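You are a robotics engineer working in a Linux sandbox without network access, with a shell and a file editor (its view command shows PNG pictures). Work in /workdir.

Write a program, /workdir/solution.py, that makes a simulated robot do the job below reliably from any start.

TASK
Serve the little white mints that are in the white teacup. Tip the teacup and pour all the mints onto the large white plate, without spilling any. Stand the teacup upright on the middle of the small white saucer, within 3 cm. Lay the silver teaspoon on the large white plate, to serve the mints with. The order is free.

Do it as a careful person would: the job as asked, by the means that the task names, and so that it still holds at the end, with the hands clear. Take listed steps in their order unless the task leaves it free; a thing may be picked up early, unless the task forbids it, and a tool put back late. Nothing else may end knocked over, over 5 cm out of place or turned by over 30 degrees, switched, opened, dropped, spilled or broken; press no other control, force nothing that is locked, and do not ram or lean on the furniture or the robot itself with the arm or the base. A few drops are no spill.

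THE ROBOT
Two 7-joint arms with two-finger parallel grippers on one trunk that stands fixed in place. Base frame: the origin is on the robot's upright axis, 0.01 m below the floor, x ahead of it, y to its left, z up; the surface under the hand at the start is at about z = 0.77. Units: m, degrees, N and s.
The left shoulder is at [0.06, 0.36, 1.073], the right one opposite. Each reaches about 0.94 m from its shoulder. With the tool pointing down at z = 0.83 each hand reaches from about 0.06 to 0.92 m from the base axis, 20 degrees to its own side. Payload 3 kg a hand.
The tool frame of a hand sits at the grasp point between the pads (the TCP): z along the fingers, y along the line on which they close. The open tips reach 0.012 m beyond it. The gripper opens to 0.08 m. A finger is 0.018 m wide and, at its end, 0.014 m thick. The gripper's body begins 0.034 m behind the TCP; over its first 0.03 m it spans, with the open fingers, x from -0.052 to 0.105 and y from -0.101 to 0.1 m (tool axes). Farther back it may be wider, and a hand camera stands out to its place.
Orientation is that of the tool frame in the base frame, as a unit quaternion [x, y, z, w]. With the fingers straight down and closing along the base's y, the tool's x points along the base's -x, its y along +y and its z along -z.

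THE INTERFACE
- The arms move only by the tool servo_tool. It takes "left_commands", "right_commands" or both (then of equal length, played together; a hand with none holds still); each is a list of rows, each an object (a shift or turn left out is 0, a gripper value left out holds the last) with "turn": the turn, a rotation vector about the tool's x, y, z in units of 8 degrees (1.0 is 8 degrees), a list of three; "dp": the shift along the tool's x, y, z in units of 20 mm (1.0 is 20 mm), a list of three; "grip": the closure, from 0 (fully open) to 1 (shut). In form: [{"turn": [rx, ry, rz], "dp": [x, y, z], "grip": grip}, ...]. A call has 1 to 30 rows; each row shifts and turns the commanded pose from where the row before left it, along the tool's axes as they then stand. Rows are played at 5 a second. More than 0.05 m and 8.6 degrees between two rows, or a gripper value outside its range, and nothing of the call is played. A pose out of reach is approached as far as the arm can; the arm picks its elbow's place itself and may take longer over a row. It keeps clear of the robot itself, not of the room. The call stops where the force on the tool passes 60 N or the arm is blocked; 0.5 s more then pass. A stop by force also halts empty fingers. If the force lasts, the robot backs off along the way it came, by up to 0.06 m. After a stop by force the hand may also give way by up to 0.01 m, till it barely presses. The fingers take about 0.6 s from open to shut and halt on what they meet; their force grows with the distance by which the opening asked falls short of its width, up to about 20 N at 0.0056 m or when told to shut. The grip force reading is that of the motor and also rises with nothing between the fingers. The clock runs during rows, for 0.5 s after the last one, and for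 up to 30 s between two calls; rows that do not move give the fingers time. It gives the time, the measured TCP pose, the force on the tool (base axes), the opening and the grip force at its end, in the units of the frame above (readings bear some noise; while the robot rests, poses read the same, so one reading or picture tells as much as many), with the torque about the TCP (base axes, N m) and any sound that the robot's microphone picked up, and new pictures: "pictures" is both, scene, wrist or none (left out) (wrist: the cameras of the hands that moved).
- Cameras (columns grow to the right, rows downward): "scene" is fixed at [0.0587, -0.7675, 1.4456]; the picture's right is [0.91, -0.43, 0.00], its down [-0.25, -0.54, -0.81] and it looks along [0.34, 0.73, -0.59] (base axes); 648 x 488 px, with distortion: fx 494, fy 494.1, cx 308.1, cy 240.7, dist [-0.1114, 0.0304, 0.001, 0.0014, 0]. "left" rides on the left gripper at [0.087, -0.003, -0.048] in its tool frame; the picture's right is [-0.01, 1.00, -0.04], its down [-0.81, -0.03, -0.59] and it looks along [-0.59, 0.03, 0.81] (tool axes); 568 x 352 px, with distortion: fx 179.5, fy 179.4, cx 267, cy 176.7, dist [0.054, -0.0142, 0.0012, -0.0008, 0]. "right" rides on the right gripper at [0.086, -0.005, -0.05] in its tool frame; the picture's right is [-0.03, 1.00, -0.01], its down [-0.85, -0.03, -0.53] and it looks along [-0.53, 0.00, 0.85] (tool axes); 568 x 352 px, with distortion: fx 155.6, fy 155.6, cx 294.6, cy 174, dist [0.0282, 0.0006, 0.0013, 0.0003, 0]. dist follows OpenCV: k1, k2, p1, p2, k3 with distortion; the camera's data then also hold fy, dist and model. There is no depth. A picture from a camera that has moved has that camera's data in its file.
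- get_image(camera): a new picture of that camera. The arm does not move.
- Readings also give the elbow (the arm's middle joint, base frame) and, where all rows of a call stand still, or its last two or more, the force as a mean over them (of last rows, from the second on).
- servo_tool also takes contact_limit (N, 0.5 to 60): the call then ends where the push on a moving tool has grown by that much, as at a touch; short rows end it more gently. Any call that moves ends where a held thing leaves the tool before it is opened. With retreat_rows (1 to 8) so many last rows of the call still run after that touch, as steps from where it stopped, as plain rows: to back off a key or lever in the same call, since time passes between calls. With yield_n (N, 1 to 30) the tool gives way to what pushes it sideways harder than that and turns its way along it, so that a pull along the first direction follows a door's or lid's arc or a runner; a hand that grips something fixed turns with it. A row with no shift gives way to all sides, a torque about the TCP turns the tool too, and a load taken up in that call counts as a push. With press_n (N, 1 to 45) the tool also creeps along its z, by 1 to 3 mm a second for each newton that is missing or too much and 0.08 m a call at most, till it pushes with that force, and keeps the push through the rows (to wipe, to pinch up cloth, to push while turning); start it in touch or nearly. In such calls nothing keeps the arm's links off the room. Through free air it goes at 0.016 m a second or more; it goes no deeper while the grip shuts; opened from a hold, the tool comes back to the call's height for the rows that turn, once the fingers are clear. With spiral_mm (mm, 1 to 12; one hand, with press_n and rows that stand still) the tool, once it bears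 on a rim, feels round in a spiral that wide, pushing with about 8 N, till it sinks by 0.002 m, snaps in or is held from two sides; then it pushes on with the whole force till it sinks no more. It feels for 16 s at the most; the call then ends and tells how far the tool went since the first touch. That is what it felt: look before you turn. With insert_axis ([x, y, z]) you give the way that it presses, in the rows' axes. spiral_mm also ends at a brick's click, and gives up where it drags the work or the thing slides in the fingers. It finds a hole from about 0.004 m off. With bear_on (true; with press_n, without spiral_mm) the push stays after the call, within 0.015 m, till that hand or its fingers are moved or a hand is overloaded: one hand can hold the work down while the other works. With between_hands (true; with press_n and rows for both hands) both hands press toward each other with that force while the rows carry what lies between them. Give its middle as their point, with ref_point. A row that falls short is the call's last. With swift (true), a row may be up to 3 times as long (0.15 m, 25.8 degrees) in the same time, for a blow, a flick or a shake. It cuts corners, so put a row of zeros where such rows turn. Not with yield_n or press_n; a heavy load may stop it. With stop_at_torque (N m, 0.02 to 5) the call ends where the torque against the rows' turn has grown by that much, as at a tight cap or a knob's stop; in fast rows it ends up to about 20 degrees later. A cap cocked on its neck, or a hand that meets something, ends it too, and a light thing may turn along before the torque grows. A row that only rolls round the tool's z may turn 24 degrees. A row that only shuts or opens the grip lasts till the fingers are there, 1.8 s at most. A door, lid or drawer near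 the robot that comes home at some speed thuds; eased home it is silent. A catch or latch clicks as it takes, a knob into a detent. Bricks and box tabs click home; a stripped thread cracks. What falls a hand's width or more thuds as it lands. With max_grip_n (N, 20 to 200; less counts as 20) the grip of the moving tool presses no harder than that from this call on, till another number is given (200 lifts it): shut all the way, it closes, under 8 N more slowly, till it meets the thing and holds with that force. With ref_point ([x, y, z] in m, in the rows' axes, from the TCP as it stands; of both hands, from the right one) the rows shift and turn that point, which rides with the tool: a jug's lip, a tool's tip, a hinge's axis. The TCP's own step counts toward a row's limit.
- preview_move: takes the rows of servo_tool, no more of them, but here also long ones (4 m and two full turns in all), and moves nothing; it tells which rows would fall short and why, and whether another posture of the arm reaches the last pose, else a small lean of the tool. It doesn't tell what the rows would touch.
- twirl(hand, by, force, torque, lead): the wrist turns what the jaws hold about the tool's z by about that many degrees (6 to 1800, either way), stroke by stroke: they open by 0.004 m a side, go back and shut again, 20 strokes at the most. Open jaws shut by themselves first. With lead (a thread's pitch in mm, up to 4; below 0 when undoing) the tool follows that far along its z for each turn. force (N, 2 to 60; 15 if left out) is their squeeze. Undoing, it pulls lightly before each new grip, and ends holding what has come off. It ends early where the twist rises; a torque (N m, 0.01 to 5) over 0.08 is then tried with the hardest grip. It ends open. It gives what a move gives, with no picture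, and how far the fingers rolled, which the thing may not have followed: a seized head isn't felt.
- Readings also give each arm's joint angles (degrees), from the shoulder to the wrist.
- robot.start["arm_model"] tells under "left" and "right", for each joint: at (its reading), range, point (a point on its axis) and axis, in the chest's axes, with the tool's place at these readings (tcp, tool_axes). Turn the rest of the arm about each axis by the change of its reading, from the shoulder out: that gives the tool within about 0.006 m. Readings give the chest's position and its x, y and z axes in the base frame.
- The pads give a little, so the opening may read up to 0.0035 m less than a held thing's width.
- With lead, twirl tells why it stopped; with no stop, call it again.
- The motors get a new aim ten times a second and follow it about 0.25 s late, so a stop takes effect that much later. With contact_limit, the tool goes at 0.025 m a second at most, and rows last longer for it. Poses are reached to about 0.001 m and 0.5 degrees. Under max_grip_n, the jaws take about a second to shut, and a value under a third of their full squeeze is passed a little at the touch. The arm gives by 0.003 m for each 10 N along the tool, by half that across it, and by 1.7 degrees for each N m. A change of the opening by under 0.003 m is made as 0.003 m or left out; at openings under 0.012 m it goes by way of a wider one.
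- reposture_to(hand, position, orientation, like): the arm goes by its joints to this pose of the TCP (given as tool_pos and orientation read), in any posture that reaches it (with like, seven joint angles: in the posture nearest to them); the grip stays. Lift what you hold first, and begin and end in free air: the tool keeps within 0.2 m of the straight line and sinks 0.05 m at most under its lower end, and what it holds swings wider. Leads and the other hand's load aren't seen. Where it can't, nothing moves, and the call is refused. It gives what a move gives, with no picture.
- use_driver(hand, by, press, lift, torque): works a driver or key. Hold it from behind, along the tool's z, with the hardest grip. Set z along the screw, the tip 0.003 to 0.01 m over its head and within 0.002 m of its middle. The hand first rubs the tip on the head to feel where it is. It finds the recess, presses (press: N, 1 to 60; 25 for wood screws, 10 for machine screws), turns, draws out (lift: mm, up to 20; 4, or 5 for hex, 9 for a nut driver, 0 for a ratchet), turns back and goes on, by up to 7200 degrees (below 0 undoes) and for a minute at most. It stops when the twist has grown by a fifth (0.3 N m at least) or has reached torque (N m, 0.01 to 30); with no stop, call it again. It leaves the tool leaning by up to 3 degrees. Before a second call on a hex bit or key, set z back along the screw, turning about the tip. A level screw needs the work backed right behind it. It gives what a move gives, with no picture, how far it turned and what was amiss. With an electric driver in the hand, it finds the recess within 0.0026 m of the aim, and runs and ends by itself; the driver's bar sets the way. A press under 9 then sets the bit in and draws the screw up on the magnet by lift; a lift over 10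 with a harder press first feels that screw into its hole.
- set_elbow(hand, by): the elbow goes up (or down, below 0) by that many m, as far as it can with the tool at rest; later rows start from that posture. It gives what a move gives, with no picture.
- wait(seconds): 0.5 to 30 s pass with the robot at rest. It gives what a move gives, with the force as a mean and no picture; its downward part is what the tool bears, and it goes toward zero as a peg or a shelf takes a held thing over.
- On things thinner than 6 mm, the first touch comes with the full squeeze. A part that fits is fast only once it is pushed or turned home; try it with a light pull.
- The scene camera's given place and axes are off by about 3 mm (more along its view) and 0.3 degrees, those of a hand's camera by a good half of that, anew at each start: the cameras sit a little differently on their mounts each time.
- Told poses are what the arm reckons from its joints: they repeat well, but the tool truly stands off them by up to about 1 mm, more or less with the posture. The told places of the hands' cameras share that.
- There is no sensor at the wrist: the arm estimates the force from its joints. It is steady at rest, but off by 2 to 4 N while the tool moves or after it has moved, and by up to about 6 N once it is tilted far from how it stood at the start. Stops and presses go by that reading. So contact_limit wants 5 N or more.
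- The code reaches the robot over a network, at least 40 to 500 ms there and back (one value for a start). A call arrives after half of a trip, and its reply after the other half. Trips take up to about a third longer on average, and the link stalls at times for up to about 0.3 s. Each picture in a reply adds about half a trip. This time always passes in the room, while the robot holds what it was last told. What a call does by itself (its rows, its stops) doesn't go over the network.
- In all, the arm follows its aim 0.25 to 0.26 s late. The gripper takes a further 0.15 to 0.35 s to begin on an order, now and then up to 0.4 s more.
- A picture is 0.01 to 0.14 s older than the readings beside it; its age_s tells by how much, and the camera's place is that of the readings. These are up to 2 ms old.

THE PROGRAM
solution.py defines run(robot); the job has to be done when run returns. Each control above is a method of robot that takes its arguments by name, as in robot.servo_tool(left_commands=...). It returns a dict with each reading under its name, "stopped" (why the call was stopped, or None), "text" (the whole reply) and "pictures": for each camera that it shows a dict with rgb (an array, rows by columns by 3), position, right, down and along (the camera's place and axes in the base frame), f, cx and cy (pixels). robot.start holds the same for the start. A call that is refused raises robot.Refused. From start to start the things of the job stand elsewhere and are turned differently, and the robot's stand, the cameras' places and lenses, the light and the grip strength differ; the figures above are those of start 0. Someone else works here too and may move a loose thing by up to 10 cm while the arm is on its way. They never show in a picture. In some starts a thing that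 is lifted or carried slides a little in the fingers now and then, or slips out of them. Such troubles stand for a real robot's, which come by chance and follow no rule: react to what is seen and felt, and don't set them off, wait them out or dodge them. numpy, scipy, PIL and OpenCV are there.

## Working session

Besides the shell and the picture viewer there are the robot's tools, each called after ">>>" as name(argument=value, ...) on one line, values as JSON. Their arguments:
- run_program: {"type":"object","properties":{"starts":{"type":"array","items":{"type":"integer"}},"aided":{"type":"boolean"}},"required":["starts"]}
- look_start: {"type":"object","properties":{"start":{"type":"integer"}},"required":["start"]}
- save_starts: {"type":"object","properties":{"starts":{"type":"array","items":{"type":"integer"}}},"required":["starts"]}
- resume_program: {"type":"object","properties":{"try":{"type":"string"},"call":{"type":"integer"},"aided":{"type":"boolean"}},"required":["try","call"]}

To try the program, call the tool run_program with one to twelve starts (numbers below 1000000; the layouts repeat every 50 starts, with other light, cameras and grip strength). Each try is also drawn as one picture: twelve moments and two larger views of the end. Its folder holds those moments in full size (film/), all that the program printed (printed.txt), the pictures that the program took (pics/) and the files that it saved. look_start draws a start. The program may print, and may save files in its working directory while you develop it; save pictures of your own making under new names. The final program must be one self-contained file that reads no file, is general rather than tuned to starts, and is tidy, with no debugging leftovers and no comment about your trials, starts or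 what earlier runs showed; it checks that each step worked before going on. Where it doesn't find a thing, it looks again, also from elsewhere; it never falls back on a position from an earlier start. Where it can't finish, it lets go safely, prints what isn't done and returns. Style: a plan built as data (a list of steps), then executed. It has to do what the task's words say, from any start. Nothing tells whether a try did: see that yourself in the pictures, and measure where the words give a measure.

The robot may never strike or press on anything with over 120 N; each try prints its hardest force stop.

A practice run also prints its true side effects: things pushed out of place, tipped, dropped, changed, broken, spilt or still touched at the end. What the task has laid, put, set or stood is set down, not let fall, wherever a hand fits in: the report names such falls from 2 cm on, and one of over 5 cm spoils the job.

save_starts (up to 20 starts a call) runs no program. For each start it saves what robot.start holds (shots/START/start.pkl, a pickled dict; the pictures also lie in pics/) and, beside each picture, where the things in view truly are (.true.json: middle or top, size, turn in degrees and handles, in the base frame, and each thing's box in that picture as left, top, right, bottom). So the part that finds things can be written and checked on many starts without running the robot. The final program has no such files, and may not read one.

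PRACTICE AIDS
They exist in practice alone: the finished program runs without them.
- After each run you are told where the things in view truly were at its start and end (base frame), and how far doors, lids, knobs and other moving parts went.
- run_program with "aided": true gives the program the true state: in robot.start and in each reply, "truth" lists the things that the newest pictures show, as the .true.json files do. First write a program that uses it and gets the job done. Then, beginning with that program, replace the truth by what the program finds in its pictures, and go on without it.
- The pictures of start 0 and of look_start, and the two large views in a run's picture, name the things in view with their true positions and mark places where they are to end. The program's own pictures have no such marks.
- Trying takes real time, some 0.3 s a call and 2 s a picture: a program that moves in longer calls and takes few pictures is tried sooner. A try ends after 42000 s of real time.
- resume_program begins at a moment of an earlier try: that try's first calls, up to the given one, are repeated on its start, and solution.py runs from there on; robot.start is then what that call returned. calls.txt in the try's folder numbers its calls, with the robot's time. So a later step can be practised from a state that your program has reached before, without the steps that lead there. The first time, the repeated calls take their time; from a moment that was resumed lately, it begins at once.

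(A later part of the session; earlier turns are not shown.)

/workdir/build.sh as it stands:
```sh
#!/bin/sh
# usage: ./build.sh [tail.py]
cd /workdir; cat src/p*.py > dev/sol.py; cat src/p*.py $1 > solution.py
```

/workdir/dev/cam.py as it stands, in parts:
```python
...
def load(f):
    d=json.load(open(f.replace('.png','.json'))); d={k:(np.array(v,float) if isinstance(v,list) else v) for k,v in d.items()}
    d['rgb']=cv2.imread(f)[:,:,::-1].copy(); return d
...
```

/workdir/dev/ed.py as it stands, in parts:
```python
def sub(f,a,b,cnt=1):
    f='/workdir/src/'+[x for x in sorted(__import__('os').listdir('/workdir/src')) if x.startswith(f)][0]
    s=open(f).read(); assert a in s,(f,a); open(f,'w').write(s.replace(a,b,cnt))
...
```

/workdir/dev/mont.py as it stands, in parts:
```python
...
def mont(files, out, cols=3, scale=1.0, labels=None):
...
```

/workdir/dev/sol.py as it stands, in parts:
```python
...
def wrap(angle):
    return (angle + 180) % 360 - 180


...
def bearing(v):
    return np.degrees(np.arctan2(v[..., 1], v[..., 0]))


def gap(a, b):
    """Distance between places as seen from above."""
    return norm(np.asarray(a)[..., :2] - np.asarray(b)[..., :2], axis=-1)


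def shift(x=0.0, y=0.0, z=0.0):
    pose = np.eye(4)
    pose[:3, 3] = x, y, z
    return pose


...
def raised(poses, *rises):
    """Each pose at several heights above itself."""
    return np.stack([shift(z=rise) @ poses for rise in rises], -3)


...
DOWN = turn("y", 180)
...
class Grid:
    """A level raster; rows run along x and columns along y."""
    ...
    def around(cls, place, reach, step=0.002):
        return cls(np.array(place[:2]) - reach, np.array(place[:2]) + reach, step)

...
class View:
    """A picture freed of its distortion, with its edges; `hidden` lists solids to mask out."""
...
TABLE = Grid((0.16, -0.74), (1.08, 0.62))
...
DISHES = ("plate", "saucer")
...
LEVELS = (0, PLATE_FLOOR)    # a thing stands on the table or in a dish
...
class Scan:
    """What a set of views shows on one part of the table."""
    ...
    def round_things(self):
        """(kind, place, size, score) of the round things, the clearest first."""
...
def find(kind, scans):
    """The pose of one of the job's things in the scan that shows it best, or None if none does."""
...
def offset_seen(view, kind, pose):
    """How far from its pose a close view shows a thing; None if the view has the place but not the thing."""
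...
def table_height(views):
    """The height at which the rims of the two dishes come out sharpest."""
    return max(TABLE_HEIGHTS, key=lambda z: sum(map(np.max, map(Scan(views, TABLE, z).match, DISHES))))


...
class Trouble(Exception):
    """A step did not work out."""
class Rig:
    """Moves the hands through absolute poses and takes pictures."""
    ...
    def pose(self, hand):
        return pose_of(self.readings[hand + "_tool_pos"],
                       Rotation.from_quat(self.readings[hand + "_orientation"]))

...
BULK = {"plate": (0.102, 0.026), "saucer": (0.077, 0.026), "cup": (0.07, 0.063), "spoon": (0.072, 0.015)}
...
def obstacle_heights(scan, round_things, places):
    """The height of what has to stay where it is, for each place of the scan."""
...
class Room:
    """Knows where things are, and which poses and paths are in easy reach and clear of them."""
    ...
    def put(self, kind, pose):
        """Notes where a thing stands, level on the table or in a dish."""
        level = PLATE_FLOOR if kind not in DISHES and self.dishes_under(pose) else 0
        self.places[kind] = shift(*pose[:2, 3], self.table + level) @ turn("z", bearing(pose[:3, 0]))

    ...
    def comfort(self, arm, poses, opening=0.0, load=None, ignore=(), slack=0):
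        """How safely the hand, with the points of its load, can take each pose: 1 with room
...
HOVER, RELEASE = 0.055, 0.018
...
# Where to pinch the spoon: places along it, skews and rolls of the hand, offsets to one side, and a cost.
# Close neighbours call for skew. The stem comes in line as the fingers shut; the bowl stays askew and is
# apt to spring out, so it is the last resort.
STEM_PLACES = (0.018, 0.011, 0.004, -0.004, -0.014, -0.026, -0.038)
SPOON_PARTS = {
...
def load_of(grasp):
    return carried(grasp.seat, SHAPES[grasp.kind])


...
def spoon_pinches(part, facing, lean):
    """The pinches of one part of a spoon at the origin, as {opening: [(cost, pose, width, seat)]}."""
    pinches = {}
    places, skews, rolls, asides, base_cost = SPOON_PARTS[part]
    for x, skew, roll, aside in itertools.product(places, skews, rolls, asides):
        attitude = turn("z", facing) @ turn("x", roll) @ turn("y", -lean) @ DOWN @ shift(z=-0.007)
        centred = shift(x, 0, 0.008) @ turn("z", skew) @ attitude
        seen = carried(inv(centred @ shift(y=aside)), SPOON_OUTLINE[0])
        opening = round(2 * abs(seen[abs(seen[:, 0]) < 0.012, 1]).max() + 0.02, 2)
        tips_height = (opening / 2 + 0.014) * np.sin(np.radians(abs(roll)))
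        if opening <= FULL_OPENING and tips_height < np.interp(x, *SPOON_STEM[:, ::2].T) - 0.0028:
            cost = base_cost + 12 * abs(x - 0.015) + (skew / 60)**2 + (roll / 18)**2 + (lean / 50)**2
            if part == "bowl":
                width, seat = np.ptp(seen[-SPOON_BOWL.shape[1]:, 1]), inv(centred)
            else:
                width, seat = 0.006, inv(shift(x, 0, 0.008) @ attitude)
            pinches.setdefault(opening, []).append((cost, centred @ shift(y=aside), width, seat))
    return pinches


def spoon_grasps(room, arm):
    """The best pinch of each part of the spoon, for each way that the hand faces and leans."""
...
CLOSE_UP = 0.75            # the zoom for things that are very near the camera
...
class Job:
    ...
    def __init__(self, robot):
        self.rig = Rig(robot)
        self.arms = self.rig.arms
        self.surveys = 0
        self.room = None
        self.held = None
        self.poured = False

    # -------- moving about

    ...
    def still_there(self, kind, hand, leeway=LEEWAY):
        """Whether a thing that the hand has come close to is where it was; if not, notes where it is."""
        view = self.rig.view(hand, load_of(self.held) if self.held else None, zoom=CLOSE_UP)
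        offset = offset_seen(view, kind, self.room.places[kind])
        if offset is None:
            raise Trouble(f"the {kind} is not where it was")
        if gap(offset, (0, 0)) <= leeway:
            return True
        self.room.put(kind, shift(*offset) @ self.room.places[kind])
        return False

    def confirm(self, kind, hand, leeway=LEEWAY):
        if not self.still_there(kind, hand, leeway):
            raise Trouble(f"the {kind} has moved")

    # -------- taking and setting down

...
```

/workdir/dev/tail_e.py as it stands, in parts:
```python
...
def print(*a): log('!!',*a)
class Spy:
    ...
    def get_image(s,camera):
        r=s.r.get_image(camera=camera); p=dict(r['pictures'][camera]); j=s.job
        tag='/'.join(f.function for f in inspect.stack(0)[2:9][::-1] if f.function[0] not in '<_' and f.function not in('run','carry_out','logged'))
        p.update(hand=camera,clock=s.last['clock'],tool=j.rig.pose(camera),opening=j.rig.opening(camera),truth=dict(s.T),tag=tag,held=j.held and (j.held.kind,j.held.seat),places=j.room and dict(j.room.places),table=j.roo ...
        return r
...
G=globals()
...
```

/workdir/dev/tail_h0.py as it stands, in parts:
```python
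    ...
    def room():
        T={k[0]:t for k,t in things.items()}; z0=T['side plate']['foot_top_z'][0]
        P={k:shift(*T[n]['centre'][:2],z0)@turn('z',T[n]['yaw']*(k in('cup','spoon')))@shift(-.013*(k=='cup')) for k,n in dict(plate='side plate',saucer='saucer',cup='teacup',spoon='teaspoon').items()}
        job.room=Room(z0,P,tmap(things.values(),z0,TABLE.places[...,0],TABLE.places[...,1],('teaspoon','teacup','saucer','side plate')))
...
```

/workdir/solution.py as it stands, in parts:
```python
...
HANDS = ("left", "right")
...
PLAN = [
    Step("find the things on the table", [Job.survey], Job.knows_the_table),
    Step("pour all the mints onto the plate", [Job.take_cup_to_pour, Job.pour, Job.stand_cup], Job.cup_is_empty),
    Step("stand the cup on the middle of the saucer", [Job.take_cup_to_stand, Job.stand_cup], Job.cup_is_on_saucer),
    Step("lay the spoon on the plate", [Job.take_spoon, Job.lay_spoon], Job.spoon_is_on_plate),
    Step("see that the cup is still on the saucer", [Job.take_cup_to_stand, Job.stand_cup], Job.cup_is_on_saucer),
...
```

```bash
cd /workdir && cat src/p2_arm.py; cat dev/t5.py; cat dev/tail_e.py; cat dev/rep.sh; cat dev/t11.py
```

```text
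# ---------------------------------------------------------------- the arm and its hand

HANDS = ("left", "right")
DOWN = turn("y", 180)
UPPER_ARM, FOREARM, ELBOW_OFFSET, WRIST_OFFSET, TOOL_LENGTH = 0.316, 0.384, 0.0825, 0.088, 0.207
FULL_OPENING, FINGERTIP, FOREARM_RADIUS = 0.08, 0.012, 0.06

HAND_BODY = np.vstack([
    box((-0.019, 0.019), (-0.102, 0.102), (-0.06, -0.034), 0.013),
    box((-0.027, 0.027), (-0.102, 0.102), (-0.11, -0.075), 0.03),
    box((-0.054, -0.03), (-0.018, 0.018), (-0.08, -0.041), 0.02),      # block on the back
    box((-0.03, 0.03), (0.05, 0.095), (-0.15, -0.11), 0.03),           # tab on the wrist
    lathe([(0.045, -z) for z in np.arange(0.105, 0.3, 0.032)], 12),    # wrist
])
PALM = box((-0.022, 0.022), (-0.105, 0.105), (-0.05, -0.032))
CAMERA_BODY = box((-0.016, 0.016), (-0.014, 0.014), (-0.028, 0.0), 0.016)


def finger_blocks(opening):
    """Corners of the pad and of the shank of both fingers."""
    y = opening / 2
    pad = box((-0.01, 0.01), (y, y + 0.014), (-0.007, FINGERTIP))
    shank = np.vstack([box((-0.011, 0.011), (y + 0.002, y + 0.015), (-0.004, -0.004)),
                       box((-0.013, 0.013), (y + 0.005, y + 0.029), (-0.035, -0.035))])
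    return [block * [1, side, 1] for side in (1, -1) for block in (pad, shank)]


class Arm:
    """The kinematics of one arm with its elbow on top, and the shape of its hand."""

    def __init__(self, name, start, tool, picture):
        model = start["arm_model"][name]
        self.name = name
        self.inward = -1 if name == "left" else 1
        self.shoulder = np.add(start["chest position"], model["point"][0])
        self.other_shoulder = self.shoulder * [1, -1, 1]
        self.limits = np.array(model["range"], float)
        camera = shift(*picture["position"])
        camera[:3, :3] = Rotation.from_matrix(
            np.transpose([picture["right"], picture["down"], picture["along"]])).as_matrix()
        self.camera = inv(tool) @ camera
        self.body = np.vstack([HAND_BODY, carried(self.camera, CAMERA_BODY)])

    def bearing_to(self, place):
        return bearing(np.asarray(place)[..., :2] - self.shoulder[:2])

    def posture(self, poses):
        """Joint angles for tool poses, and the wrist's place as seen from the shoulder."""
        along = poses[..., :3, 2]
        flange = poses[..., :3, 3] - TOOL_LENGTH * along - self.shoulder
        upper, fore = np.hypot(UPPER_ARM, ELBOW_OFFSET), np.hypot(FOREARM, ELBOW_OFFSET)
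        wrist = flange - WRIST_OFFSET * heading(bearing(flange))
        for _ in range(16):
            span = norm(wrist, axis=-1)
            rise = np.arcsin(wrist[..., 2] / span)
            at_wrist = np.arccos(np.clip((span**2 + fore**2 - upper**2) / (2 * span * fore), -1, 1))
            pitch = rise - at_wrist - np.arctan2(ELBOW_OFFSET, FOREARM)
            forearm = heading(bearing(wrist)) * np.cos(pitch)[..., None]
            forearm[..., 2] = np.sin(pitch)
            offset = unit(forearm - along * dot(forearm, along)[..., None])
            wrist = (wrist + flange - WRIST_OFFSET * offset) / 2
        at_shoulder = np.arccos(np.clip((span**2 + upper**2 - fore**2) / (2 * span * upper), -1, 1))
        lift = rise + at_shoulder + np.arctan2(ELBOW_OFFSET, UPPER_ARM)
        elbow_axis, wrist_axis = heading(bearing(wrist) + 90), unit(np.cross(forearm, along))

        def twist(a, b, axis):
            return self.inward * np.degrees(np.arctan2(dot(np.cross(a, b), axis), dot(a, b)))

        middle = self.limits[6].mean()
        joints = [self.inward * bearing(wrist), 90 - np.degrees(lift), np.zeros_like(span),
                  np.degrees(lift - pitch), twist(elbow_axis, wrist_axis, forearm),
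                  np.degrees(np.arccos(np.clip(dot(forearm, along), -1, 1))),
                  wrap(twist(wrist_axis, poses[..., :3, 1], along) - middle) + middle]
        return np.stack(joints, -1), wrist

    def ease(self, poses):
        """About how many degrees each pose keeps from a joint's stop, a straight wrist, a folded
        or stretched elbow and the other arm's shoulder; below 0 it is out of the arm's range."""
        joints, wrist = self.posture(poses)
        stops = 1.5 * (np.minimum(joints - self.limits[:, 0], self.limits[:, 1] - joints).min(-1) - 4)
        stretch = (0.708 - norm(wrist, axis=-1)) * 500
        apart = (gap(poses[..., :3, 3] - 0.28 * poses[..., :3, 2], self.other_shoulder) - 0.2) * 300
        return np.min([stops, stretch, apart, 159 - joints[..., 3], 0.7 * (joints[..., 5] - 10)], 0)

    def elbow_height(self, pose):
        cos, sin, _ = heading(self.posture(pose)[0][1])
        return self.shoulder[2] + UPPER_ARM * cos - ELBOW_OFFSET * sin

    def forearm(self, poses):
        """The middles of balls that cover the wrist and the forearm."""
        joints, wrist = self.posture(poses)
        pitch = np.radians(90 - joints[..., 1] - joints[..., 3])[..., None]
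        along = heading(bearing(wrist)) * np.cos(pitch) + [0, 0, 1] * np.sin(pitch)
        return np.stack([self.shoulder + wrist - back * along + aside * heading(bearing(wrist) + 90)
                         for back in (0, 0.07, 0.14) for aside in (-0.05, 0, 0.05)], -2)

    def unwind(self, pose):
        """A pose as place, yaw and lean, with the yaw counted as the last joint has to turn."""
        along = pose[:3, 2]
        lean = unit(np.cross([0, 0, -1], along)) * np.arccos(np.clip(-along[2], -1, 1))
        yaw = bearing(Rotation.from_rotvec(-lean).apply(pose[:3, 1])) - 90
        joints, _ = self.posture(pose)
        by_joints = self.inward * (joints[0] - joints[6])
        yaw = by_joints + wrap(yaw - by_joints)
        return np.r_[pose[:3, 3], yaw, np.degrees(lean @ turn("z", yaw)[:3, :3])]

    def route(self, stations, step=0.035, swing=7.5):
        """Poses in small steps from the first station through all the others."""
        marks = [self.unwind(pose) for pose in stations]
        poses = []
        for a, b in zip(marks, marks[1:]):
            count = max(norm((b - a)[:3]) / step, norm((b - a)[3:]) / swing, 1)
            for mark in np.linspace(a, b, int(np.ceil(count)) + 1)[1:]:
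                lean = pose_of((0, 0, 0), Rotation.from_rotvec(mark[4:], degrees=True))
                poses.append(shift(*mark[:3]) @ turn("z", mark[3]) @ lean @ DOWN)
        return np.array(poses)

    def looking_from(self, eye):
        """The tool pose that has the camera look down from this place, or from the nearest
        one in reach. Far out, the hand is turned round so that the camera leads."""
        wanted = max(gap(eye, self.shoulder), 0.3)
        yaw, tilts = (90, (-10, -20, -30, 0)) if wanted > 0.6 else (-90, (5, 12, 20, 28))
        for distance in np.arange(wanted, 0.29, -0.01):
            for tilt in tilts:
                pose = (shift(*self.shoulder[:2], eye[2]) @ turn("z", self.bearing_to(eye)) @ shift(distance)
                        @ turn("y", -tilt) @ turn("z", yaw) @ DOWN @ inv(self.camera))
                if self.ease(pose) > 12:
                    return pose
        return pose


from sol import *; from data import *; from truthmap import *
import sys,time,types
np.set_printoptions(suppress=True,linewidth=200,legacy='1.25',precision=2)
def setup(n):
    D=get(n); T=D['T']; z0=D['z0']
    rig=Rig(types.SimpleNamespace(start=pickle.load(open(f'../shots/{n%50}/start.pkl','rb'))))
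    places={'plate':shift(*T['side plate']['centre'][:2],z0),'saucer':shift(*T['saucer']['centre'][:2],z0),'cup':shift(*D['cupxy'],z0)@turn('z',T['teacup']['yaw']),'spoon':shift(*T['teaspoon']['centre'][:2],z0)@turn('z',T['teaspoon']['yaw'])}
    H=tmap(D['things'],z0,TABLE.places[...,0],TABLE.places[...,1],('teaspoon','teacup','saucer','side plate'))
    return rig,Room(z0,places,H)
if __name__=='__main__':
  for n in ([int(a) for a in sys.argv[1:]] or range(20)):
    rig,room=setup(n); t0=time.time(); arm=rig.arms['right']
    G=list(cup_grasps(room,arm,True)); g=best_of(G); p=choose_pour(room,arm,g); s=choose_stand(room,arm,g); t1=time.time()
    out=[n,np.array([a.score for a in G]),'pour %.2f stand %.2f'%(p.score,s.score)]
    for a,b in((shift(z=.04)@g.pose,p.pose[0]),(shift(z=.02)@p.pose[0],shift(z=HOVER)@s.pose)):
        try:
            st=room.path(arm,a,b,load=load_of(g),ignore=('cup',)); out.append('rise %.2f det %.2f c%.2f'%(st[2][2,3]-a[2,3],gap(st[2][:3,3],(a+b)[:3,3]/2),room.comfort(arm,arm.route([a,*st]),load=load_of(g),ignore=('cup',)).min()))
        except Trouble as e: out.append('NOWAY')
    t2=time.time()
    room.places['cup']=s.pose@g.seat
    mints=lathe([(.01,0),(.02,0),(.03,0)])+[.02,0,0]
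    for h in HANDS:
        arm=rig.arms[h]; G=[g for g in spoon_grasps(room,arm) if g.score>0]
        out+=[h[0],' '.join('%.1f/%.1f'%(g.score,max(-.1,choose_lay(room,arm,g,mints).score)) for g in sorted(G,key=lambda g:-g.score)[:3])]
    print(*out,'t',round(t1-t0),round(t2-t1),round(time.time()-t2),flush=True)


import pickle, time, traceback, builtins, inspect
np.set_printoptions(suppress=True,linewidth=200,precision=3,legacy='1.25')
LOG=open('log.txt','w'); SHOTS=open('shots.pkl','wb')
def log(*a): builtins.print(*a,file=LOG,flush=True)
def print(*a): log('!!',*a)
class Spy:
    def __init__(s,robot):
        s.r=robot; s.start=robot.start; s.Refused=robot.Refused; s.T={}; s.shots=[]; s.last=robot.start; s.job=None; s.off=None; s.mint=None; s.note(robot.start)
    def note(s,rep):
        for t in rep.get('truth') or []:
            n=t['name']
            if 'mint' in n and t!=s.mint: s.mint=t; log('   mint',t)
            if 'centre' in t and 'foot_top_z' in t:
                o=s.T.get(n); H=s.job and s.job.held; held=H and H.kind in n
                if held:
                    P=s.job.rig.pose(H.hand)@H.seat; off=((inv(P)@[*t['centre'],1])[:3]*1000-([13,0,31] if 'cup' in n else [0,0,7])).round()
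                    if s.off is None or norm(off-s.off)>2.5: s.off=off; log('   HELD',rep['clock'],n,off,'tilt',t.get('tilt'),'planned',round(np.degrees(np.arccos(min(1,P[2,2])))),'op',s.job.rig.opening(H.hand))
                    s.T[n]=t
                elif not o: s.T[n]=t
                elif n not in('mug','lid') and (gap(o['centre'],t['centre'])>.004 or abs(o.get('tilt',0)-t.get('tilt',0))>20 or abs(wrap(o['yaw']-t['yaw']))>5):
                    log('   MOVED',rep['clock'],n,o['centre'],o['yaw'],'->',t['centre'],t['yaw'],t.get('tilt')); s.T[n]=t
        if not (s.job and s.job.held): s.off=None
    def servo_tool(s,**k):
        r=s.last=s.r.servo_tool(**k); hs=[h for h in HANDS if h+'_commands' in k]
        if len(hs)==1:
            h=hs[0]; log(' %6.1f'%r['clock'],h[0],len(k[h+'_commands']),np.array(r[h+'_tool_pos']),'F',r[h+'_wrist_force'],'op',r[h+'_opening'],'q',np.round(r[h+'_joint angles']).astype(int),('stop '+r['stopped'][:110]) if r['stopped'] else '',r.get('sound') or '')
        s.job.rig.readings=r; s.note(r)
        return r
    def set_elbow(s,hand,by):
        z=s.last[hand+'_elbow'][2]
        try: r=s.last=s.r.set_elbow(hand=hand,by=by)
        except Exception as e: log('   ELBOW refused',by,e); raise
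        log('   elbow',r['clock'],round(by,3),round(r[hand+'_elbow'][2]-z,3),np.array(r[hand+'_tool_pos']),np.round(r[hand+'_joint angles']).astype(int),r['stopped'] or ''); return r
    def reposture_to(s,**k):
        h=k['hand']; q=np.round(s.last[h+'_joint angles']).astype(int); t=s.last['clock']
        try: r=s.last=s.r.reposture_to(**k)
        except Exception as e: log('   REPOSTURE refused',q,e); raise
        log('   reposture',t,r['clock'],h,q,np.round(r[h+'_joint angles']).astype(int),np.round(k['like']).astype(int),np.array(r[h+'_tool_pos']),r['stopped'] or ''); return r
    def get_image(s,camera):
        r=s.r.get_image(camera=camera); p=dict(r['pictures'][camera]); j=s.job
        tag='/'.join(f.function for f in inspect.stack(0)[2:9][::-1] if f.function[0] not in '<_' and f.function not in('run','carry_out','logged'))
        p.update(hand=camera,clock=s.last['clock'],tool=j.rig.pose(camera),opening=j.rig.opening(camera),truth=dict(s.T),tag=tag,held=j.held and (j.held.kind,j.held.seat),places=j.room and dict(j.room.places),table=j.room and j.room.table); pickle.dump(p,SHOTS); SHOTS.flush()
        return r
    def __getattr__(s,n): return getattr(s.r,n)
def _watch(owner,name,show):
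    f=owner[name] if isinstance(owner,dict) else getattr(owner,name)
    def logged(*a,**k):
        if not show: log('==',name,*[getattr(x,'__name__',x) for x in a[1:] if isinstance(x,str) or callable(x)])
        r=f(*a,**k)
        if show: log('   #',name,show(r,*a))
        return r
    owner.__setitem__(name,logged) if isinstance(owner,dict) else setattr(owner,name,logged)
G=globals()
for n in('locate','take_for','set_down','start_afresh'): _watch(Job,n,None)
_watch(G,'find',lambda r,k,s:(k,None if r is None else (r[:3,3],round(bearing(r[:3,0])))))
_watch(Scan,'spoon',lambda r,s:round(float(r[1]),2))
_watch(G,'offset_seen',lambda r,v,k,p:(k,r if r is None else (r*1000).round()))
_watch(G,'fit_cup',lambda r,*a:((r[0]*[1000,1000,1000,1,1000][:len(r[0])]).round(),round(r[1],2)))
_watch(G,'find_mints',lambda r,*a:len(r))
_watch(G,'best_for',lambda g,r,a,gs,u:(g.hand,g.kind,round(float(g.score),2),round(float(best_of(gs).score),2),'w',round(g.width,3),'o',g.opening,'x',round(inv(g.seat)[0,3],3),'ypr',Rotation.from_matrix((inv(r.places[g.kind])@g.pose@DOWN)[:3,:3]).as_euler('ZXY',True).round()))
_watch(Job,'choose',lambda c,j,how,*a:(how.__name__,round(float(c.score),2),c[1:] if how is choose_pour else ''))
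_run,_init=run,Job.__init__
def __init__(self,robot): robot.job=self; self.held=None; _init(self,robot)
Job.__init__=__init__
def run(robot):
    spy=Spy(robot)
    try: _run(spy)
    except Exception: log(traceback.format_exc()); builtins.print(traceback.format_exc()[-200:])
    import resource; log('mem',resource.getrusage(0).ru_maxrss//1000)
#!/bin/sh
for r in /workdir/runs/$1*; do echo "${r##*/} elbow:$(grep -c 'elbow ' $r/log.txt)"; grep -E '!! [TN]|MOVED|HELD|best_for|ELBOW|REPOST|Error' $r/log.txt | grep -v -E 'HELD.*teacup.*tilt [0-5] planned [01] op 0.00' | sed -E 's/Trying to [^:]*://; s/ +/ /g; s/array//; s/[(),\x27]//g' | cut -c1-140; done
from t5 import *
for n in ([int(a) for a in sys.argv[1:]] or range(20)):
    rig,room=setup(n); t0=time.time(); A=rig.arms; out=[n]
    def way(g,a,b,load=True):
        try:
            c=(load_of(g),(g.kind,)) if load else (); w=room.path(A[g.hand],a,b,g.width if load else g.opening,*c)
            return '[%d up%d c%.1f]'%(len(w),(carried(w,load_of(g))[...,2].min(1).max()-room.table)*1000,room.comfort(A[g.hand],w,g.width,*c,slack=5).min())
        except Trouble: return 'NOWAY'
    G=[g for a in A.values() for g in cup_grasps(room,a)]; g=best_for(room,A,G,(choose_stand,choose_pour)); arm=A[g.hand]; out+=[g.hand[0],'%.2f/%.2f'%(g.score,best_of(G).score)]
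    if g.score>0:
        p=choose_pour(room,arm,g); s=choose_stand(room,arm,g); P=room.places['plate']@turn('z',p.yaw)@tipping(arm,g,p.outward,p.lead)
        out+=[p[1:],'fall',round((carried(P[-20:]@g.seat,CUP_BODY)[...,2].min(1).mean()-room.table-.007)*1000),way(g,shift(z=.026)@g.pose,P[0]),way(g,shift(z=.015)@P[0],shift(z=.035)@s.pose)]
        room.mints['plate']=carried(room.places['plate']@turn('z',p.yaw+p.outward),lathe([(.3,0),(.65,0),(1,0)],12)*[.02,.04,0]+[.02,0,0])[:,:2]
    room.put('cup',room.places['saucer']); t1=time.time()
    G=[g for a in A.values() for g in spoon_grasps(room,a)]; g=best_for(room,A,G,(choose_lay,)); e=best_of(G); out+=['| SPOON',g.hand[0],'%.2f/%.2f'%(g.score,e.score)]
    relay=g.score<=.15*e.score; g=e if relay else g; s=(choose_aside if relay else choose_lay)(room,A[g.hand],g)
    out+=['w%d o%d x%d'%(g.width*1000,g.opening*1000,inv(g.seat)[0,3]*1000),Rotation.from_matrix((inv(room.places['spoon'])@g.pose@DOWN)[:3,:3]).as_euler('ZXY',True).round(),'RELAY'*int(relay),way(g,PARKED[g.hand],shift(z=HOVER)@g.pose,0),way(g,shift(z=.026)@g.pose,shift(z=.035)@s.pose)]
    print(*out,'t',round(t1-t0),round(time.time()-t1),flush=True)
```

```bash
cd /workdir && ls runs/040_start23/pics | sed -n '120,220p' | grep png | tr '\n' ' '; cat dev/mont.py; cat dev/cam.py | head -40; cat runs/040_start23/pics/$(ls runs/040_start23/pics | sed -n '151p')
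```

```text
246_left.png 247_right.png 249_left.png 250_right.png 253_left.png 254_right.png 256_left.png 257_right.png 259_left.png 260_right.png 262_left.png 263_right.png 265_left.png 266_right.png 268_left.png 269_right.png 280_right.png 282_right.png 284_right.png 286_right.png 293_left.png 295_left.png 298_left.png 300_left.png 305_left.png 311_left.png 312_right.png 314_left.png 315_right.png 318_left.png 319_right.png 321_left.png 322_right.png 324_left.png 325_right.png 327_left.png 328_right.png 330_left.png 331_right.png 333_left.png 334_right.png 336_left.png 337_right.png 346_right.png 348_right.png 350_right.png 352_right.png 359_left.png 363_left.png 365_left.png 370_left.png import sys, cv2, numpy as np
def mont(files, out, cols=3, scale=1.0, labels=None):
    ims=[]
    for i,f in enumerate(files):
        im=cv2.imread(f) if isinstance(f,str) else f.copy()
        if scale!=1: im=cv2.resize(im,None,fx=scale,fy=scale,interpolation=cv2.INTER_AREA if scale<1 else cv2.INTER_CUBIC)
        if labels: cv2.putText(im,str(labels[i]),(5,20),0,0.6,(0,255,255),2)
        ims.append(im)
    h=max(i.shape[0] for i in ims); w=max(i.shape[1] for i in ims)
    rows=(len(ims)+cols-1)//cols
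    M=np.zeros((rows*h,cols*w,3),np.uint8)
    for i,im in enumerate(ims): M[(i//cols)*h:(i//cols)*h+im.shape[0],(i%cols)*w:(i%cols)*w+im.shape[1]]=im
    cv2.imwrite(out,M)
import json, numpy as np, cv2
def load(f):
    d=json.load(open(f.replace('.png','.json'))); d={k:(np.array(v,float) if isinstance(v,list) else v) for k,v in d.items()}
    d['rgb']=cv2.imread(f)[:,:,::-1].copy(); return d
def proj(c,P):
    P=np.asarray(P,float)-c['position']; z=P@c['along']; x=P@c['right']/z; y=P@c['down']/z
    k1,k2,p1,p2,k3=c['dist']; r2=x*x+y*y; k=1+r2*(k1+r2*(k2+r2*k3))
    return np.stack([c['f']*(x*k+2*p1*x*y+p2*(r2+2*x*x))+c['cx'],c['fy']*(y*k+p1*(r2+2*y*y)+2*p2*x*y)+c['cy']],-1)
def plane(c,o,u,v,ur,vr,res,grid=0.01):
    a=np.arange(ur[0],ur[1],res); b=np.arange(vr[1],vr[0],-res)
    P=np.array(o)+a[None,:,None]*np.array(u)+b[:,None,None]*np.array(v)
    m=proj(c,P).astype(np.float32)
    im=cv2.remap(c['rgb'][:,:,::-1],m[...,0],m[...,1],cv2.INTER_CUBIC)
    if grid:
        g=im.copy()
        for k in range(int(np.ceil(ur[0]/grid)),int(ur[1]/grid)+1):
            x=int(round((k*grid-ur[0])/res)); cv2.line(g,(x,0),(x,9999),(0,0,255) if k==0 else (0,255,0),1); cv2.putText(im,'%d'%round(k*grid*100),(x,10),0,0.35,(255,0,0))
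        for k in range(int(np.ceil(vr[0]/grid)),int(vr[1]/grid)+1):
            y=int(round((vr[1]-k*grid)/res)); cv2.line(g,(0,y),(9999,y),(0,0,255) if k==0 else (0,255,0),1); cv2.putText(im,'%d'%round(k*grid*100),(0,y),0,0.35,(255,0,0))
        im=cv2.addWeighted(im,.8,g,.2,0)
    return im
{"position": [0.3596, -0.3582, 1.0023], "right": [-0.0043, 1.0, -0.0016], "down": [0.9958, 0.0043, 0.0909], "along": [0.0909, -0.0012, -0.9958], "f": 161.4, "cx": 288.6, "cy": 175.6, "fy": 161.3, "dist": [0.0498, -0.0006, 0.0005, -0.0012, 0], "model": "radial", "age_s": 0.118}
```

```bash
cd /workdir/dev && python -c "
from mont import *
P='../runs/040_start23/pics/'
ims=[cv2.imread(P+n+'_left.png')[40:320,120:460] for n in ('293','295','298','300','305','370')]
mont(ims,'../tmp/a.jpg',3,1.3)
"; ls ../runs/040_start23/pics | grep png | sed -n '110,320p' | sed 's/.png//; s/_left/L/; s/_right/R/' | tr '\n' ' '
```

```text
370L 372L 375L 382L 383R 385L 386R 388L 389R 391L 392R 394L 395R 397L 398R 400L 401R 403L 404R 406L 407R 418R 420R 422R 424R 431L 434L 436L 439L 446L 447R 449L 450R 452L 453R 455L 456R 458L 459R 461L 462R 464L 465R 467L 468R 470L 471R 481R 483R 485R 487R 496L 498L 504L 506L 509L 517L 518R 520L 521R 523L 524R 526L 527R 529L 530R 532L 533R 535L 536R 538L 539R 541L 542R 553R 555R 557R 559R 567L 569L 573L 575L 582L 583R 585L 586R 588L 589R 591L 592R 594L 595R 597L 598R 600L 601R 603L 604R 607L 608R 618R 620R 622R 624R 631L 633L 636L 638L 641L 648L 649R 651L 652R 655L 656R 658L 659R 661L 662R 664L 665R 667L 668R 670L 671R 673L 674R 682R 684R 686R 689R 696L 698L 702L 706L 713L 714R 717L 718R 720L 721R 723L 724R 726L 727R 729L 730R 732L 733R 735L 736R 738L 739R 748R 750R 752R 754R 761L 766L 768L 771L 777L 778R 780L 781R 783L 784R 786L 787R 789L 790R 792L 793R 796L 797R 799L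 800R 802L 803R 812R 814R 816R 818R 824L 828L 832L 834L 840L 841R 843L 844R 846L 847R 849L 850R 852L 853R 855L 856R 858L 859R 861L 862R 864L 865R 875L 877L 879L 881L 
```

View /workdir/tmp/a.jpg

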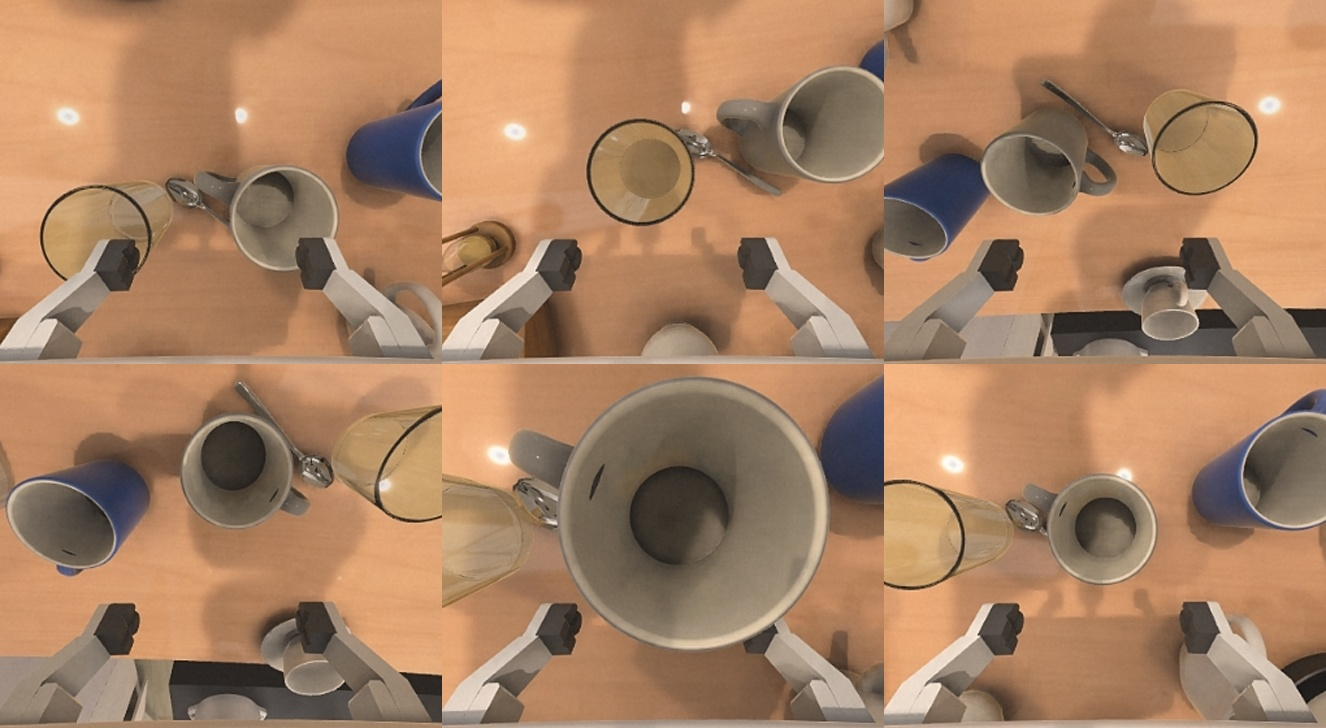

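```bash
cd /workdir && cd dev && python - <<'E'
import sys,glob,numpy as np
R=[l.split()[1:] for f in glob.glob('/workdir/runs/043*/log.txt') for l in open(f) if l.startswith('T ')]
M=np.array([r[0] for r in R]); A=np.array([r[1:] for r in R],float); x,skew,lean,roll,facing,t0,t1,o,tilt,d,dy=A.T
for u in sorted(set(x)):
    k=(x==u)
    print(u,k.sum(),'d roll0',np.sort(d[k&(roll==0)]).astype(int)[::-1][:8],'roll6',np.sort(d[k&(roll!=0)]).astype(int)[::-1][:8], 'miss r0 %d/%d r6 %d/%d'%((k&(roll==0)&(o<=.6)).sum(),(k&(roll==0)).sum(),(k&(roll!=0)&(o<=.6)).sum(),(k&(roll!=0)).sum()))
E
cat > t24.py <<'E'
from sol import *
import cam,glob,sys,pickle,types
np.set_printoptions(suppress=True,linewidth=200,legacy='1.25',precision=2)
def pics(run,a,b): return [View(cam.load(f)) for f in sorted(glob.glob(f'../runs/{run}/pics/*.png')) if a<=int(f.split('/')[-1].split('_')[0])<=b and 'scene' not in f]
def room_of(run,a,b):
    views=pics(run,a,b); table=table_height(views); scans=[Scan(views,TABLE,table+l) for l in LEVELS]
    places={k:find(k,scans) for k in BULK}; print(len(views),{k:None if p is None else (p[:3,3].round(3).tolist(),round(bearing(p[:3,0]))) for k,p in places.items()})
    table=np.median([places[k][2,3] for k in (*DISHES,'cup')])
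    return Room(table,places,obstacle_heights(scans[0],scans[0].round_things(),places))
def rig_of(n=0): return Rig(types.SimpleNamespace(start=pickle.load(open(f'../shots/{n}/start.pkl','rb'))))
def relocate(room,run,a,b,kind='spoon'):
    views=pics(run,a,b); scans=[Scan(views,Grid.around(room.places[kind][:3,3],.2),room.table+l,doubt=.5) for l in LEVELS]
    p=find(kind,scans); print(len(views),p[:3,3].round(3).tolist(),bearing(p[:3,0])); room.put(kind,p)
def table_of(room,arm,part='stem'):
    T={}
    for facing,lean in itertools.product((0,180),range(-40,21,10)):
        for opening,pinches in spoon_pinches(part,facing,lean).items():
            costs,poses,widths,seats=zip(*pinches); c=room.comfort(arm,raised(room.places['spoon']@poses,0,HOVER),opening,ignore=('spoon',)).min(1)
            for ci,p,s in zip(c,poses,seats):
                y,r,l=Rotation.from_matrix((p@DOWN)[:3,:3]).as_euler('ZXY',True)
                key=(round(inv(s)[0,3]*1000+7*0),int(round(wrap(y-facing))),abs(round(r))>0)
                x=min(STEM_PLACES,key=lambda v:abs(v-(inv(s)@shift(z=.007))[0,3])); key=(x,)+key[1:]
                T[key]=max(T.get(key,-9),ci)
    sk=sorted({k[1] for k in T})
    for r in(False,True):
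        print('roll',r,sk)
        for x in STEM_PLACES: print('%6.3f'%x,' '.join('%3d'%(T.get((x,s,r),-9)*100) if T.get((x,s,r),-9)>0 else '  .' for s in sk))
E
ls ../runs/040_start23/pics | grep png | head -62 | sed 's/.png//; s/_left/L/; s/_right/R/' | tr '\n' ' '
```

```text
-0.055 28 d roll0 [70 48 48 23 19 19 14 11] roll6 [38 34 33 32 31 23 23 22] miss r0 5/18 r6 10/10
-0.038 58 d roll0 [27 18  9  9  9  8  8  7] roll6 [55 27 27 26 23 21 20 19] miss r0 1/32 r6 20/26
-0.026 23 d roll0 [6 5 5 5 4 4 3 3] roll6 [16 14  9  8  8  7  5  5] miss r0 0/13 r6 5/10
-0.014 33 d roll0 [7 5 4 4 3 3 3 3] roll6 [15  9  9  8  5  5  5  4] miss r0 0/11 r6 3/22
0.0 27 d roll0 [4 4 3 3 3 3 3 3] roll6 [5 4 4 4 3 3 3 2] miss r0 0/13 r6 4/14
0.011 22 d roll0 [18  4  3  3  3  2  1  1] roll6 [19  8  4  4  3  3  3  3] miss r0 0/8 r6 1/14
000L 000R 000_scene 003L 004R 007L 008R 010L 011R 014L 015R 017L 018R 021L 022R 025L 026R 028L 029R 031L 033R 046L 048L 051L 053L 070R 072R 075R 077R 098R 107R 110R 114R 116R 119R 121R 124R 160R 161R 175L 177L 180L 182L 184L 186L 188L 190L 198R 200R 202R 204R 211L 213L 216L 218L 222L 226L 243L 244R 246L 247R 249L 
```

```bash
cd /workdir/dev && ls ../runs/040_start23/pics | grep png | sed -n '56,82p' | sed 's/.png//; s/_left/L/; s/_right/R/' | tr '\n' ' '; python - <<'E'
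from t24 import *
run='040_start23'; rig=rig_of()
room=room_of(run,3,33); relocate(room,run,211,218); room.put('cup',room.places['saucer']); table_of(room,rig.arms['left'])
pickle.dump(room,open('../tmp/room23a.pkl','wb'))
room=room_of(run,243,269); relocate(room,run,293,300); table_of(room,rig.arms['left'])
pickle.dump(room,open('../tmp/room23b.pkl','wb'))
for g in sorted(spoon_grasps(room,rig.arms['left']),key=lambda g:-g.score)[:4]: print(round(g.score,3),g.width,g.opening,inv(g.seat)[0,3],Rotation.from_matrix((inv(room.places['spoon'])@g.pose@DOWN)[:3,:3]).as_euler('ZXY',True).round())
E
```

```text
222L 226L 243L 244R 246L 247R 249L 250R 253L 254R 256L 257R 259L 260R 262L 263R 265L 266R 268L 269R 280R 282R 284R 286R 293L 295L 298L 18 {'plate': ([0.408, -0.372, 0.754], 0), 'saucer': ([0.349, 0.242, 0.752], 0), 'cup': ([0.324, 0.066, 0.752], -70), 'spoon': ([0.742, 0.277, 0.753], 86)}
4 [0.74, 0.278, 0.752] 85.79506791054541
roll False [-48, -42, -36, -30, -24, -18, -12, -6, 0, 6, 12, 18, 24, 30, 36, 42, 48]
 0.018   .   .   .   .   .   .   .   .   .   .   .   .   .   .   .   .   .
 0.011   .   .   .   .   .   .   .   .   .   .   .   .   .   .   .   .   .
 0.004   .   .   .   .   .   .   .   .   .   .   .   .   .   .   .   .   .
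-0.004   0   .   .   .   .   .   .   .   .   .   .   .   .   .   .   .   9
-0.014   0   9   0   .   .   .   .   .   .   .   .   .   .   .   .   .   0
-0.026  37   0   0   .   .   .   .   .   .   .   .   .   .   .   .   0  27
-0.038  44  33   0   .   .   .   .   .   .   .   .   .   .   .   .   0   0
roll True [-48, -42, -36, -30, -24, -18, -12, -6, 0, 6, 12, 18, 24, 30, 36, 42, 48]
 0.018   .   .   .   .   .   .   .   .   .   5   .   .   .   .   .   .   .
 0.011   .   .   .   .   .   .   .   .   0   0   .   .   .   .   .   .   .
 0.004   0   .   .   .   .   .   .   .   .   .   .   .   .   .   .   .   .
-0.004   9   0   .   .   .   .   .   .   .   .   .   .   .   .   .   .   0
-0.014  22   0   .   .   .   .   .   .   .   .   .   .   .   .   .   .  37
-0.026   .  27   5   .   .   .   .   .   .   .   .   .   .   .   .   9  19
-0.038   .   .   .   .   .   .   .   .   .   .   .   .   .   .   .   .   .
18 {'plate': ([0.408, -0.372, 0.754], 0), 'saucer': ([0.348, 0.242, 0.752], 0), 'cup': ([0.347, 0.244, 0.758], -20), 'spoon': None}Traceback (most recent call last):
  File "<stdin>", line 5, in <module>
  File "/workdir/dev/t24.py", line 9, in room_of
    return Room(table,places,obstacle_heights(scans[0],scans[0].round_things(),places))
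                             ~~~~~~~~~~~~~~~~^^^^^^^^^^^^^^^^^^^^^^^^^^^^^^^^^^^^^^^^^
  File "/workdir/dev/sol.py", line 715, in obstacle_heights
    for point in carried(places["spoon"], SHAPES["spoon"]):
                 ~~~~~~~^^^^^^^^^^^^^^^^^^^^^^^^^^^^^^^^^^
  File "/workdir/dev/sol.py", line 80, in carried
    return points @ np.swapaxes(poses[..., :3, :3], -1, -2) + poses[..., None, :3, 3]
                                ~~~~~^^^^^^^^^^^^^
TypeError: 'NoneType' object is not subscriptable
```

```bash
cd /workdir/dev && cat ed.py && python - <<'E'
from ed import *
sub('p8','''        """Whether a thing that the hand has come close to is where it was; if not, notes where it is."""
        view = self.rig.view(hand, load_of(self.held) if self.held else None, zoom=CLOSE_UP)
        offset = offset_seen(view, kind, self.room.places[kind])
        if offset is None:
            raise Trouble(f"the {kind} is not where it was")
        if gap(offset, (0, 0)) <= leeway:
            return True
        self.room.put(kind, shift(*offset) @ self.room.places[kind])
        return False
''','''        """Whether a thing that the hand has come close to is where it was; if not, notes where it is.
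        One that was missed and then found again at the same place is merely hidden from close by."""
        pose = self.room.places[kind]
        if kind in self.missed_at and gap(pose[:3, 3], self.missed_at[kind]) < 0.004:
            return True
        view = self.rig.view(hand, load_of(self.held) if self.held else None, zoom=CLOSE_UP)
        offset = offset_seen(view, kind, pose)
        if offset is not None and gap(offset, (0, 0)) <= leeway:
            return True
        self.missed_at[kind] = pose[:3, 3]
        if offset is None:
            raise Trouble(f"the {kind} is not where it was")
        self.room.put(kind, shift(*offset) @ pose)
        return False
''')
sub('p8','''        self.held = None
        self.poured = False
''','''        self.held = None
        self.missed_at = {}
        self.poured = False
''')
sub('p7','''            cost = base_cost + 12 * abs(x - 0.015) + (skew / 60)**2 + (roll / 18)**2 + (lean / 50)**2
''','''            lever = abs(x - SPOON_BALANCE)
            cost = (base_cost + 12 * lever + (lever * np.radians(skew) / 0.04)**4
                    + (skew / 60)**2 + abs(roll) / 18 + (lean / 50)**2)
''')
sub('p7','''# Close neighbours call for skew. The stem comes in line as the fingers shut; the bowl stays askew and is
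# apt to spring out, so it is the last resort.
''','''# Close neighbours call for skew. The stem comes in line as the fingers shut, the more smoothly the nearer
# they are to the spoon's balance point; the bowl stays askew and is apt to spring out, so it is the last resort.
SPOON_BALANCE = 0.015
''')
E
cd .. && ./build.sh && cd dev && time python t11.py 2>&1 | sed 's/.*SPOON//' | cut -c1-110
```

```text
def sub(f,a,b,cnt=1):
    f='/workdir/src/'+[x for x in sorted(__import__('os').listdir('/workdir/src')) if x.startswith(f)][0]
    s=open(f).read(); assert a in s,(f,a); open(f,'w').write(s.replace(a,b,cnt))
def between(f,a,b,new):
    f='/workdir/src/'+[x for x in sorted(__import__('os').listdir('/workdir/src')) if x.startswith(f)][0]
    s=open(f).read(); i=s.index(a); j=s.index(b,i) if b else len(s); open(f,'w').write(s[:i]+new+s[j:])
 l 0.71/0.79 w6 o60 x16 [-156.    0.   10.]  [56 up335 c1.0] [46 up91 c0.9] t 8 10
 l 0.75/0.92 w6 o30 x11 [-168.    0.   -0.]  [55 up349 c1.0] [52 up91 c0.4] t 8 9
 l 0.21/0.51 w6 o30 x-17 [-162.    0.   30.]  [61 up342 c1.0] [54 up143 c0.8] t 7 9
 l 0.15/0.19 w6 o30 x-4 [ 12. -12.  -0.]  [61 up352 c0.9] [51 up130 c0.5] t 5 9
 l 0.51/0.64 w6 o30 x-6 [-174.    0.   20.]  [58 up339 c1.0] [26 up52 c0.9] t 7 10
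 l 0.83/0.96 w6 o40 x18 [180.   0.  -0.]  [54 up339 c1.0] [26 up52 c0.9] t 12 8
 r 0.50/0.62 w6 o40 x8 [156.   0.  20.]  [65 up342 c1.0] [30 up52 c0.9] t 8 10
 l 0.84/0.96 w6 o40 x18 [-0.  0. -0.]  [61 up350 c1.0] [38 up65 c0.7] t 9 10
 l 0.22/0.29 w6 o30 x-27 [162.   0.  10.]  [56 up336 c0.8] [50 up91 c0.6] t 8 11
 l 0.03/0.15 w6 o40 x12 [-168.  -12.  -10.]  [57 up345 c1.0] [60 up117 c0.7] t 8 10
 l 0.39/0.45 w6 o60 x20 [-156.   -6.  -20.]  [57 up347 c1.0] [60 up130 c0.8] t 8 10
 l 0.00/0.38 w6 o60 x19 [-18.   0.  10.] RELAY [59 up347 c1.0] [36 up104 c0.4] t 8 9
 l 0.63/0.84 w6 o40 x9 [-162.    0.   10.]  [55 up344 c1.0] [54 up91 c0.9] t 12 10
 l 0.10/0.12 w6 o60 x18 [-150.   -6.   -0.]  [55 up341 c0.7] [52 up130 c0.3] t 9 9
 l 0.00/0.23 w6 o70 x9 [-42.   0. -10.] RELAY [58 up348 c0.8] [37 up104 c0.6] t 9 11
 l 0.23/0.70 w6 o70 x14 [144.   0.  30.]  [57 up347 c1.0] [60 up104 c0.7] t 8 12
 l 0.74/0.91 w6 o50 x18 [-162.    0.   -0.]  [53 up343 c1.0] [56 up91 c0.7] t 8 10
 l 0.23/0.56 w6 o40 x-16 [-24.   0. -20.]  [54 up338 c1.0] [53 up104 c0.7] t 7 10
 l 0.20/0.25 w6 o50 x-4 [42.  0. -0.]  [52 up336 c1.0] [46 up104 c0.7] t 9 9
 l 0.47/0.55 w6 o60 x18 [-156.    0.   -0.]  [57 up343 c1.0] [44 up104 c0.5] t 8 9
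real	6m11.057s
user	6m5.647s
sys	0m2.968s
```

```bash
cd /workdir && cat dev/tail_e.py > dev/tail_j.py && cat >> dev/tail_j.py <<'E'
_run2=run
def run(robot):
    robot.start['pictures']={h:robot.get_image(camera=h)['pictures'][h] for h in HANDS}
    if 'arm_model' not in robot.start: robot.start['arm_model']=ARM_MODEL
    PLAN[1:3]=[]; del PLAN[2]
    _f=G['find']
    def find2(kind,scans):
        r=_f(kind,scans)
        return shift(.74,.278,.752) if r is None and kind=='spoon' and scans[0].grid is TABLE and len(scans)==1 else r
    G['find']=find2
    _run2(robot)
E
python - <<'E'
import pickle
s=pickle.load(open('/workdir/shots/0/start.pkl','rb'))
open('/workdir/dev/tail_j.py','a').write('ARM_MODEL=%r\n'%(s['arm_model'],))
E
./build.sh dev/tail_j.py; tail -c 300 solution.py
```

```text
9929], [-0.1057, 0.9944, -0.0067], [0.8514, 0.087, -0.5173], [-0.1014, 0.9949, 0.0004], [-0.0003, 0.0004, -1.0]], 'slides': [False, False, False, False, False, False, False], 'tcp': [0.5607, -0.3058, -0.0115], 'tool_axes': [[-1.0, -0.0001, 0.0003], [-0.0001, 1.0, 0.0004], [-0.0003, 0.0004, -1.0]]}}
```

>>> resume_program(try="040_start23", call=205, aided=true)

```text
start 23: the program ran to its end; ended at 2160 s after 671 calls; force stops 0; side effects: none; picture: runs/044_start23/film.png
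truly, at the start (base frame, m): teacup middle [0.328, 0.055, 0.786], turned -70.0 degrees; side plate middle [0.408, -0.372, 0.765], turned -94.0 degrees; saucer top [0.349, 0.243, 0.761], turned -95.0 degrees; teaspoon middle [0.743, 0.276, 0.762], turned 86.0 degrees; poetry book middle [0.704, -0.418, 0.786], turned 43.0 degrees; travel book middle [0.704, -0.418, 0.766], turned 56.0 degrees; tea timer middle [0.706, 0.045, 0.813], turned 45.0 degrees; tumbler middle [0.65, 0.242, 0.801], turned 130.0 degrees; saucer middle [0.349, 0.243, 0.765], turned -95.0 degrees; mug middle [0.632, 0.365, 0.802], turned -115.0 degrees
truly, at the end (base frame, m): teacup middle [0.359, 0.241, 0.792], turned -20.0 degrees; side plate middle [0.408, -0.372, 0.765], turned -94.0 degrees; saucer top [0.349, 0.243, 0.761], turned -95.0 degrees; teaspoon middle [0.643, 0.321, 0.762], turned 159.0 degrees; water jug middle [0.601, 0.692, 0.86], turned 136.0 degrees; mug middle [0.578, 0.521, 0.802], turned 155.0 degrees
truly, parts that move: spray bottle trigger turns from 0 (shut) to 20 (open) degrees: -0 at the start, -0 to -0 on the way, -0 at the end; kettle lid turns from 0 (shut) to 82 (open) degrees: -0 at the start, -0 to -0 on the way, -0 at the end
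```

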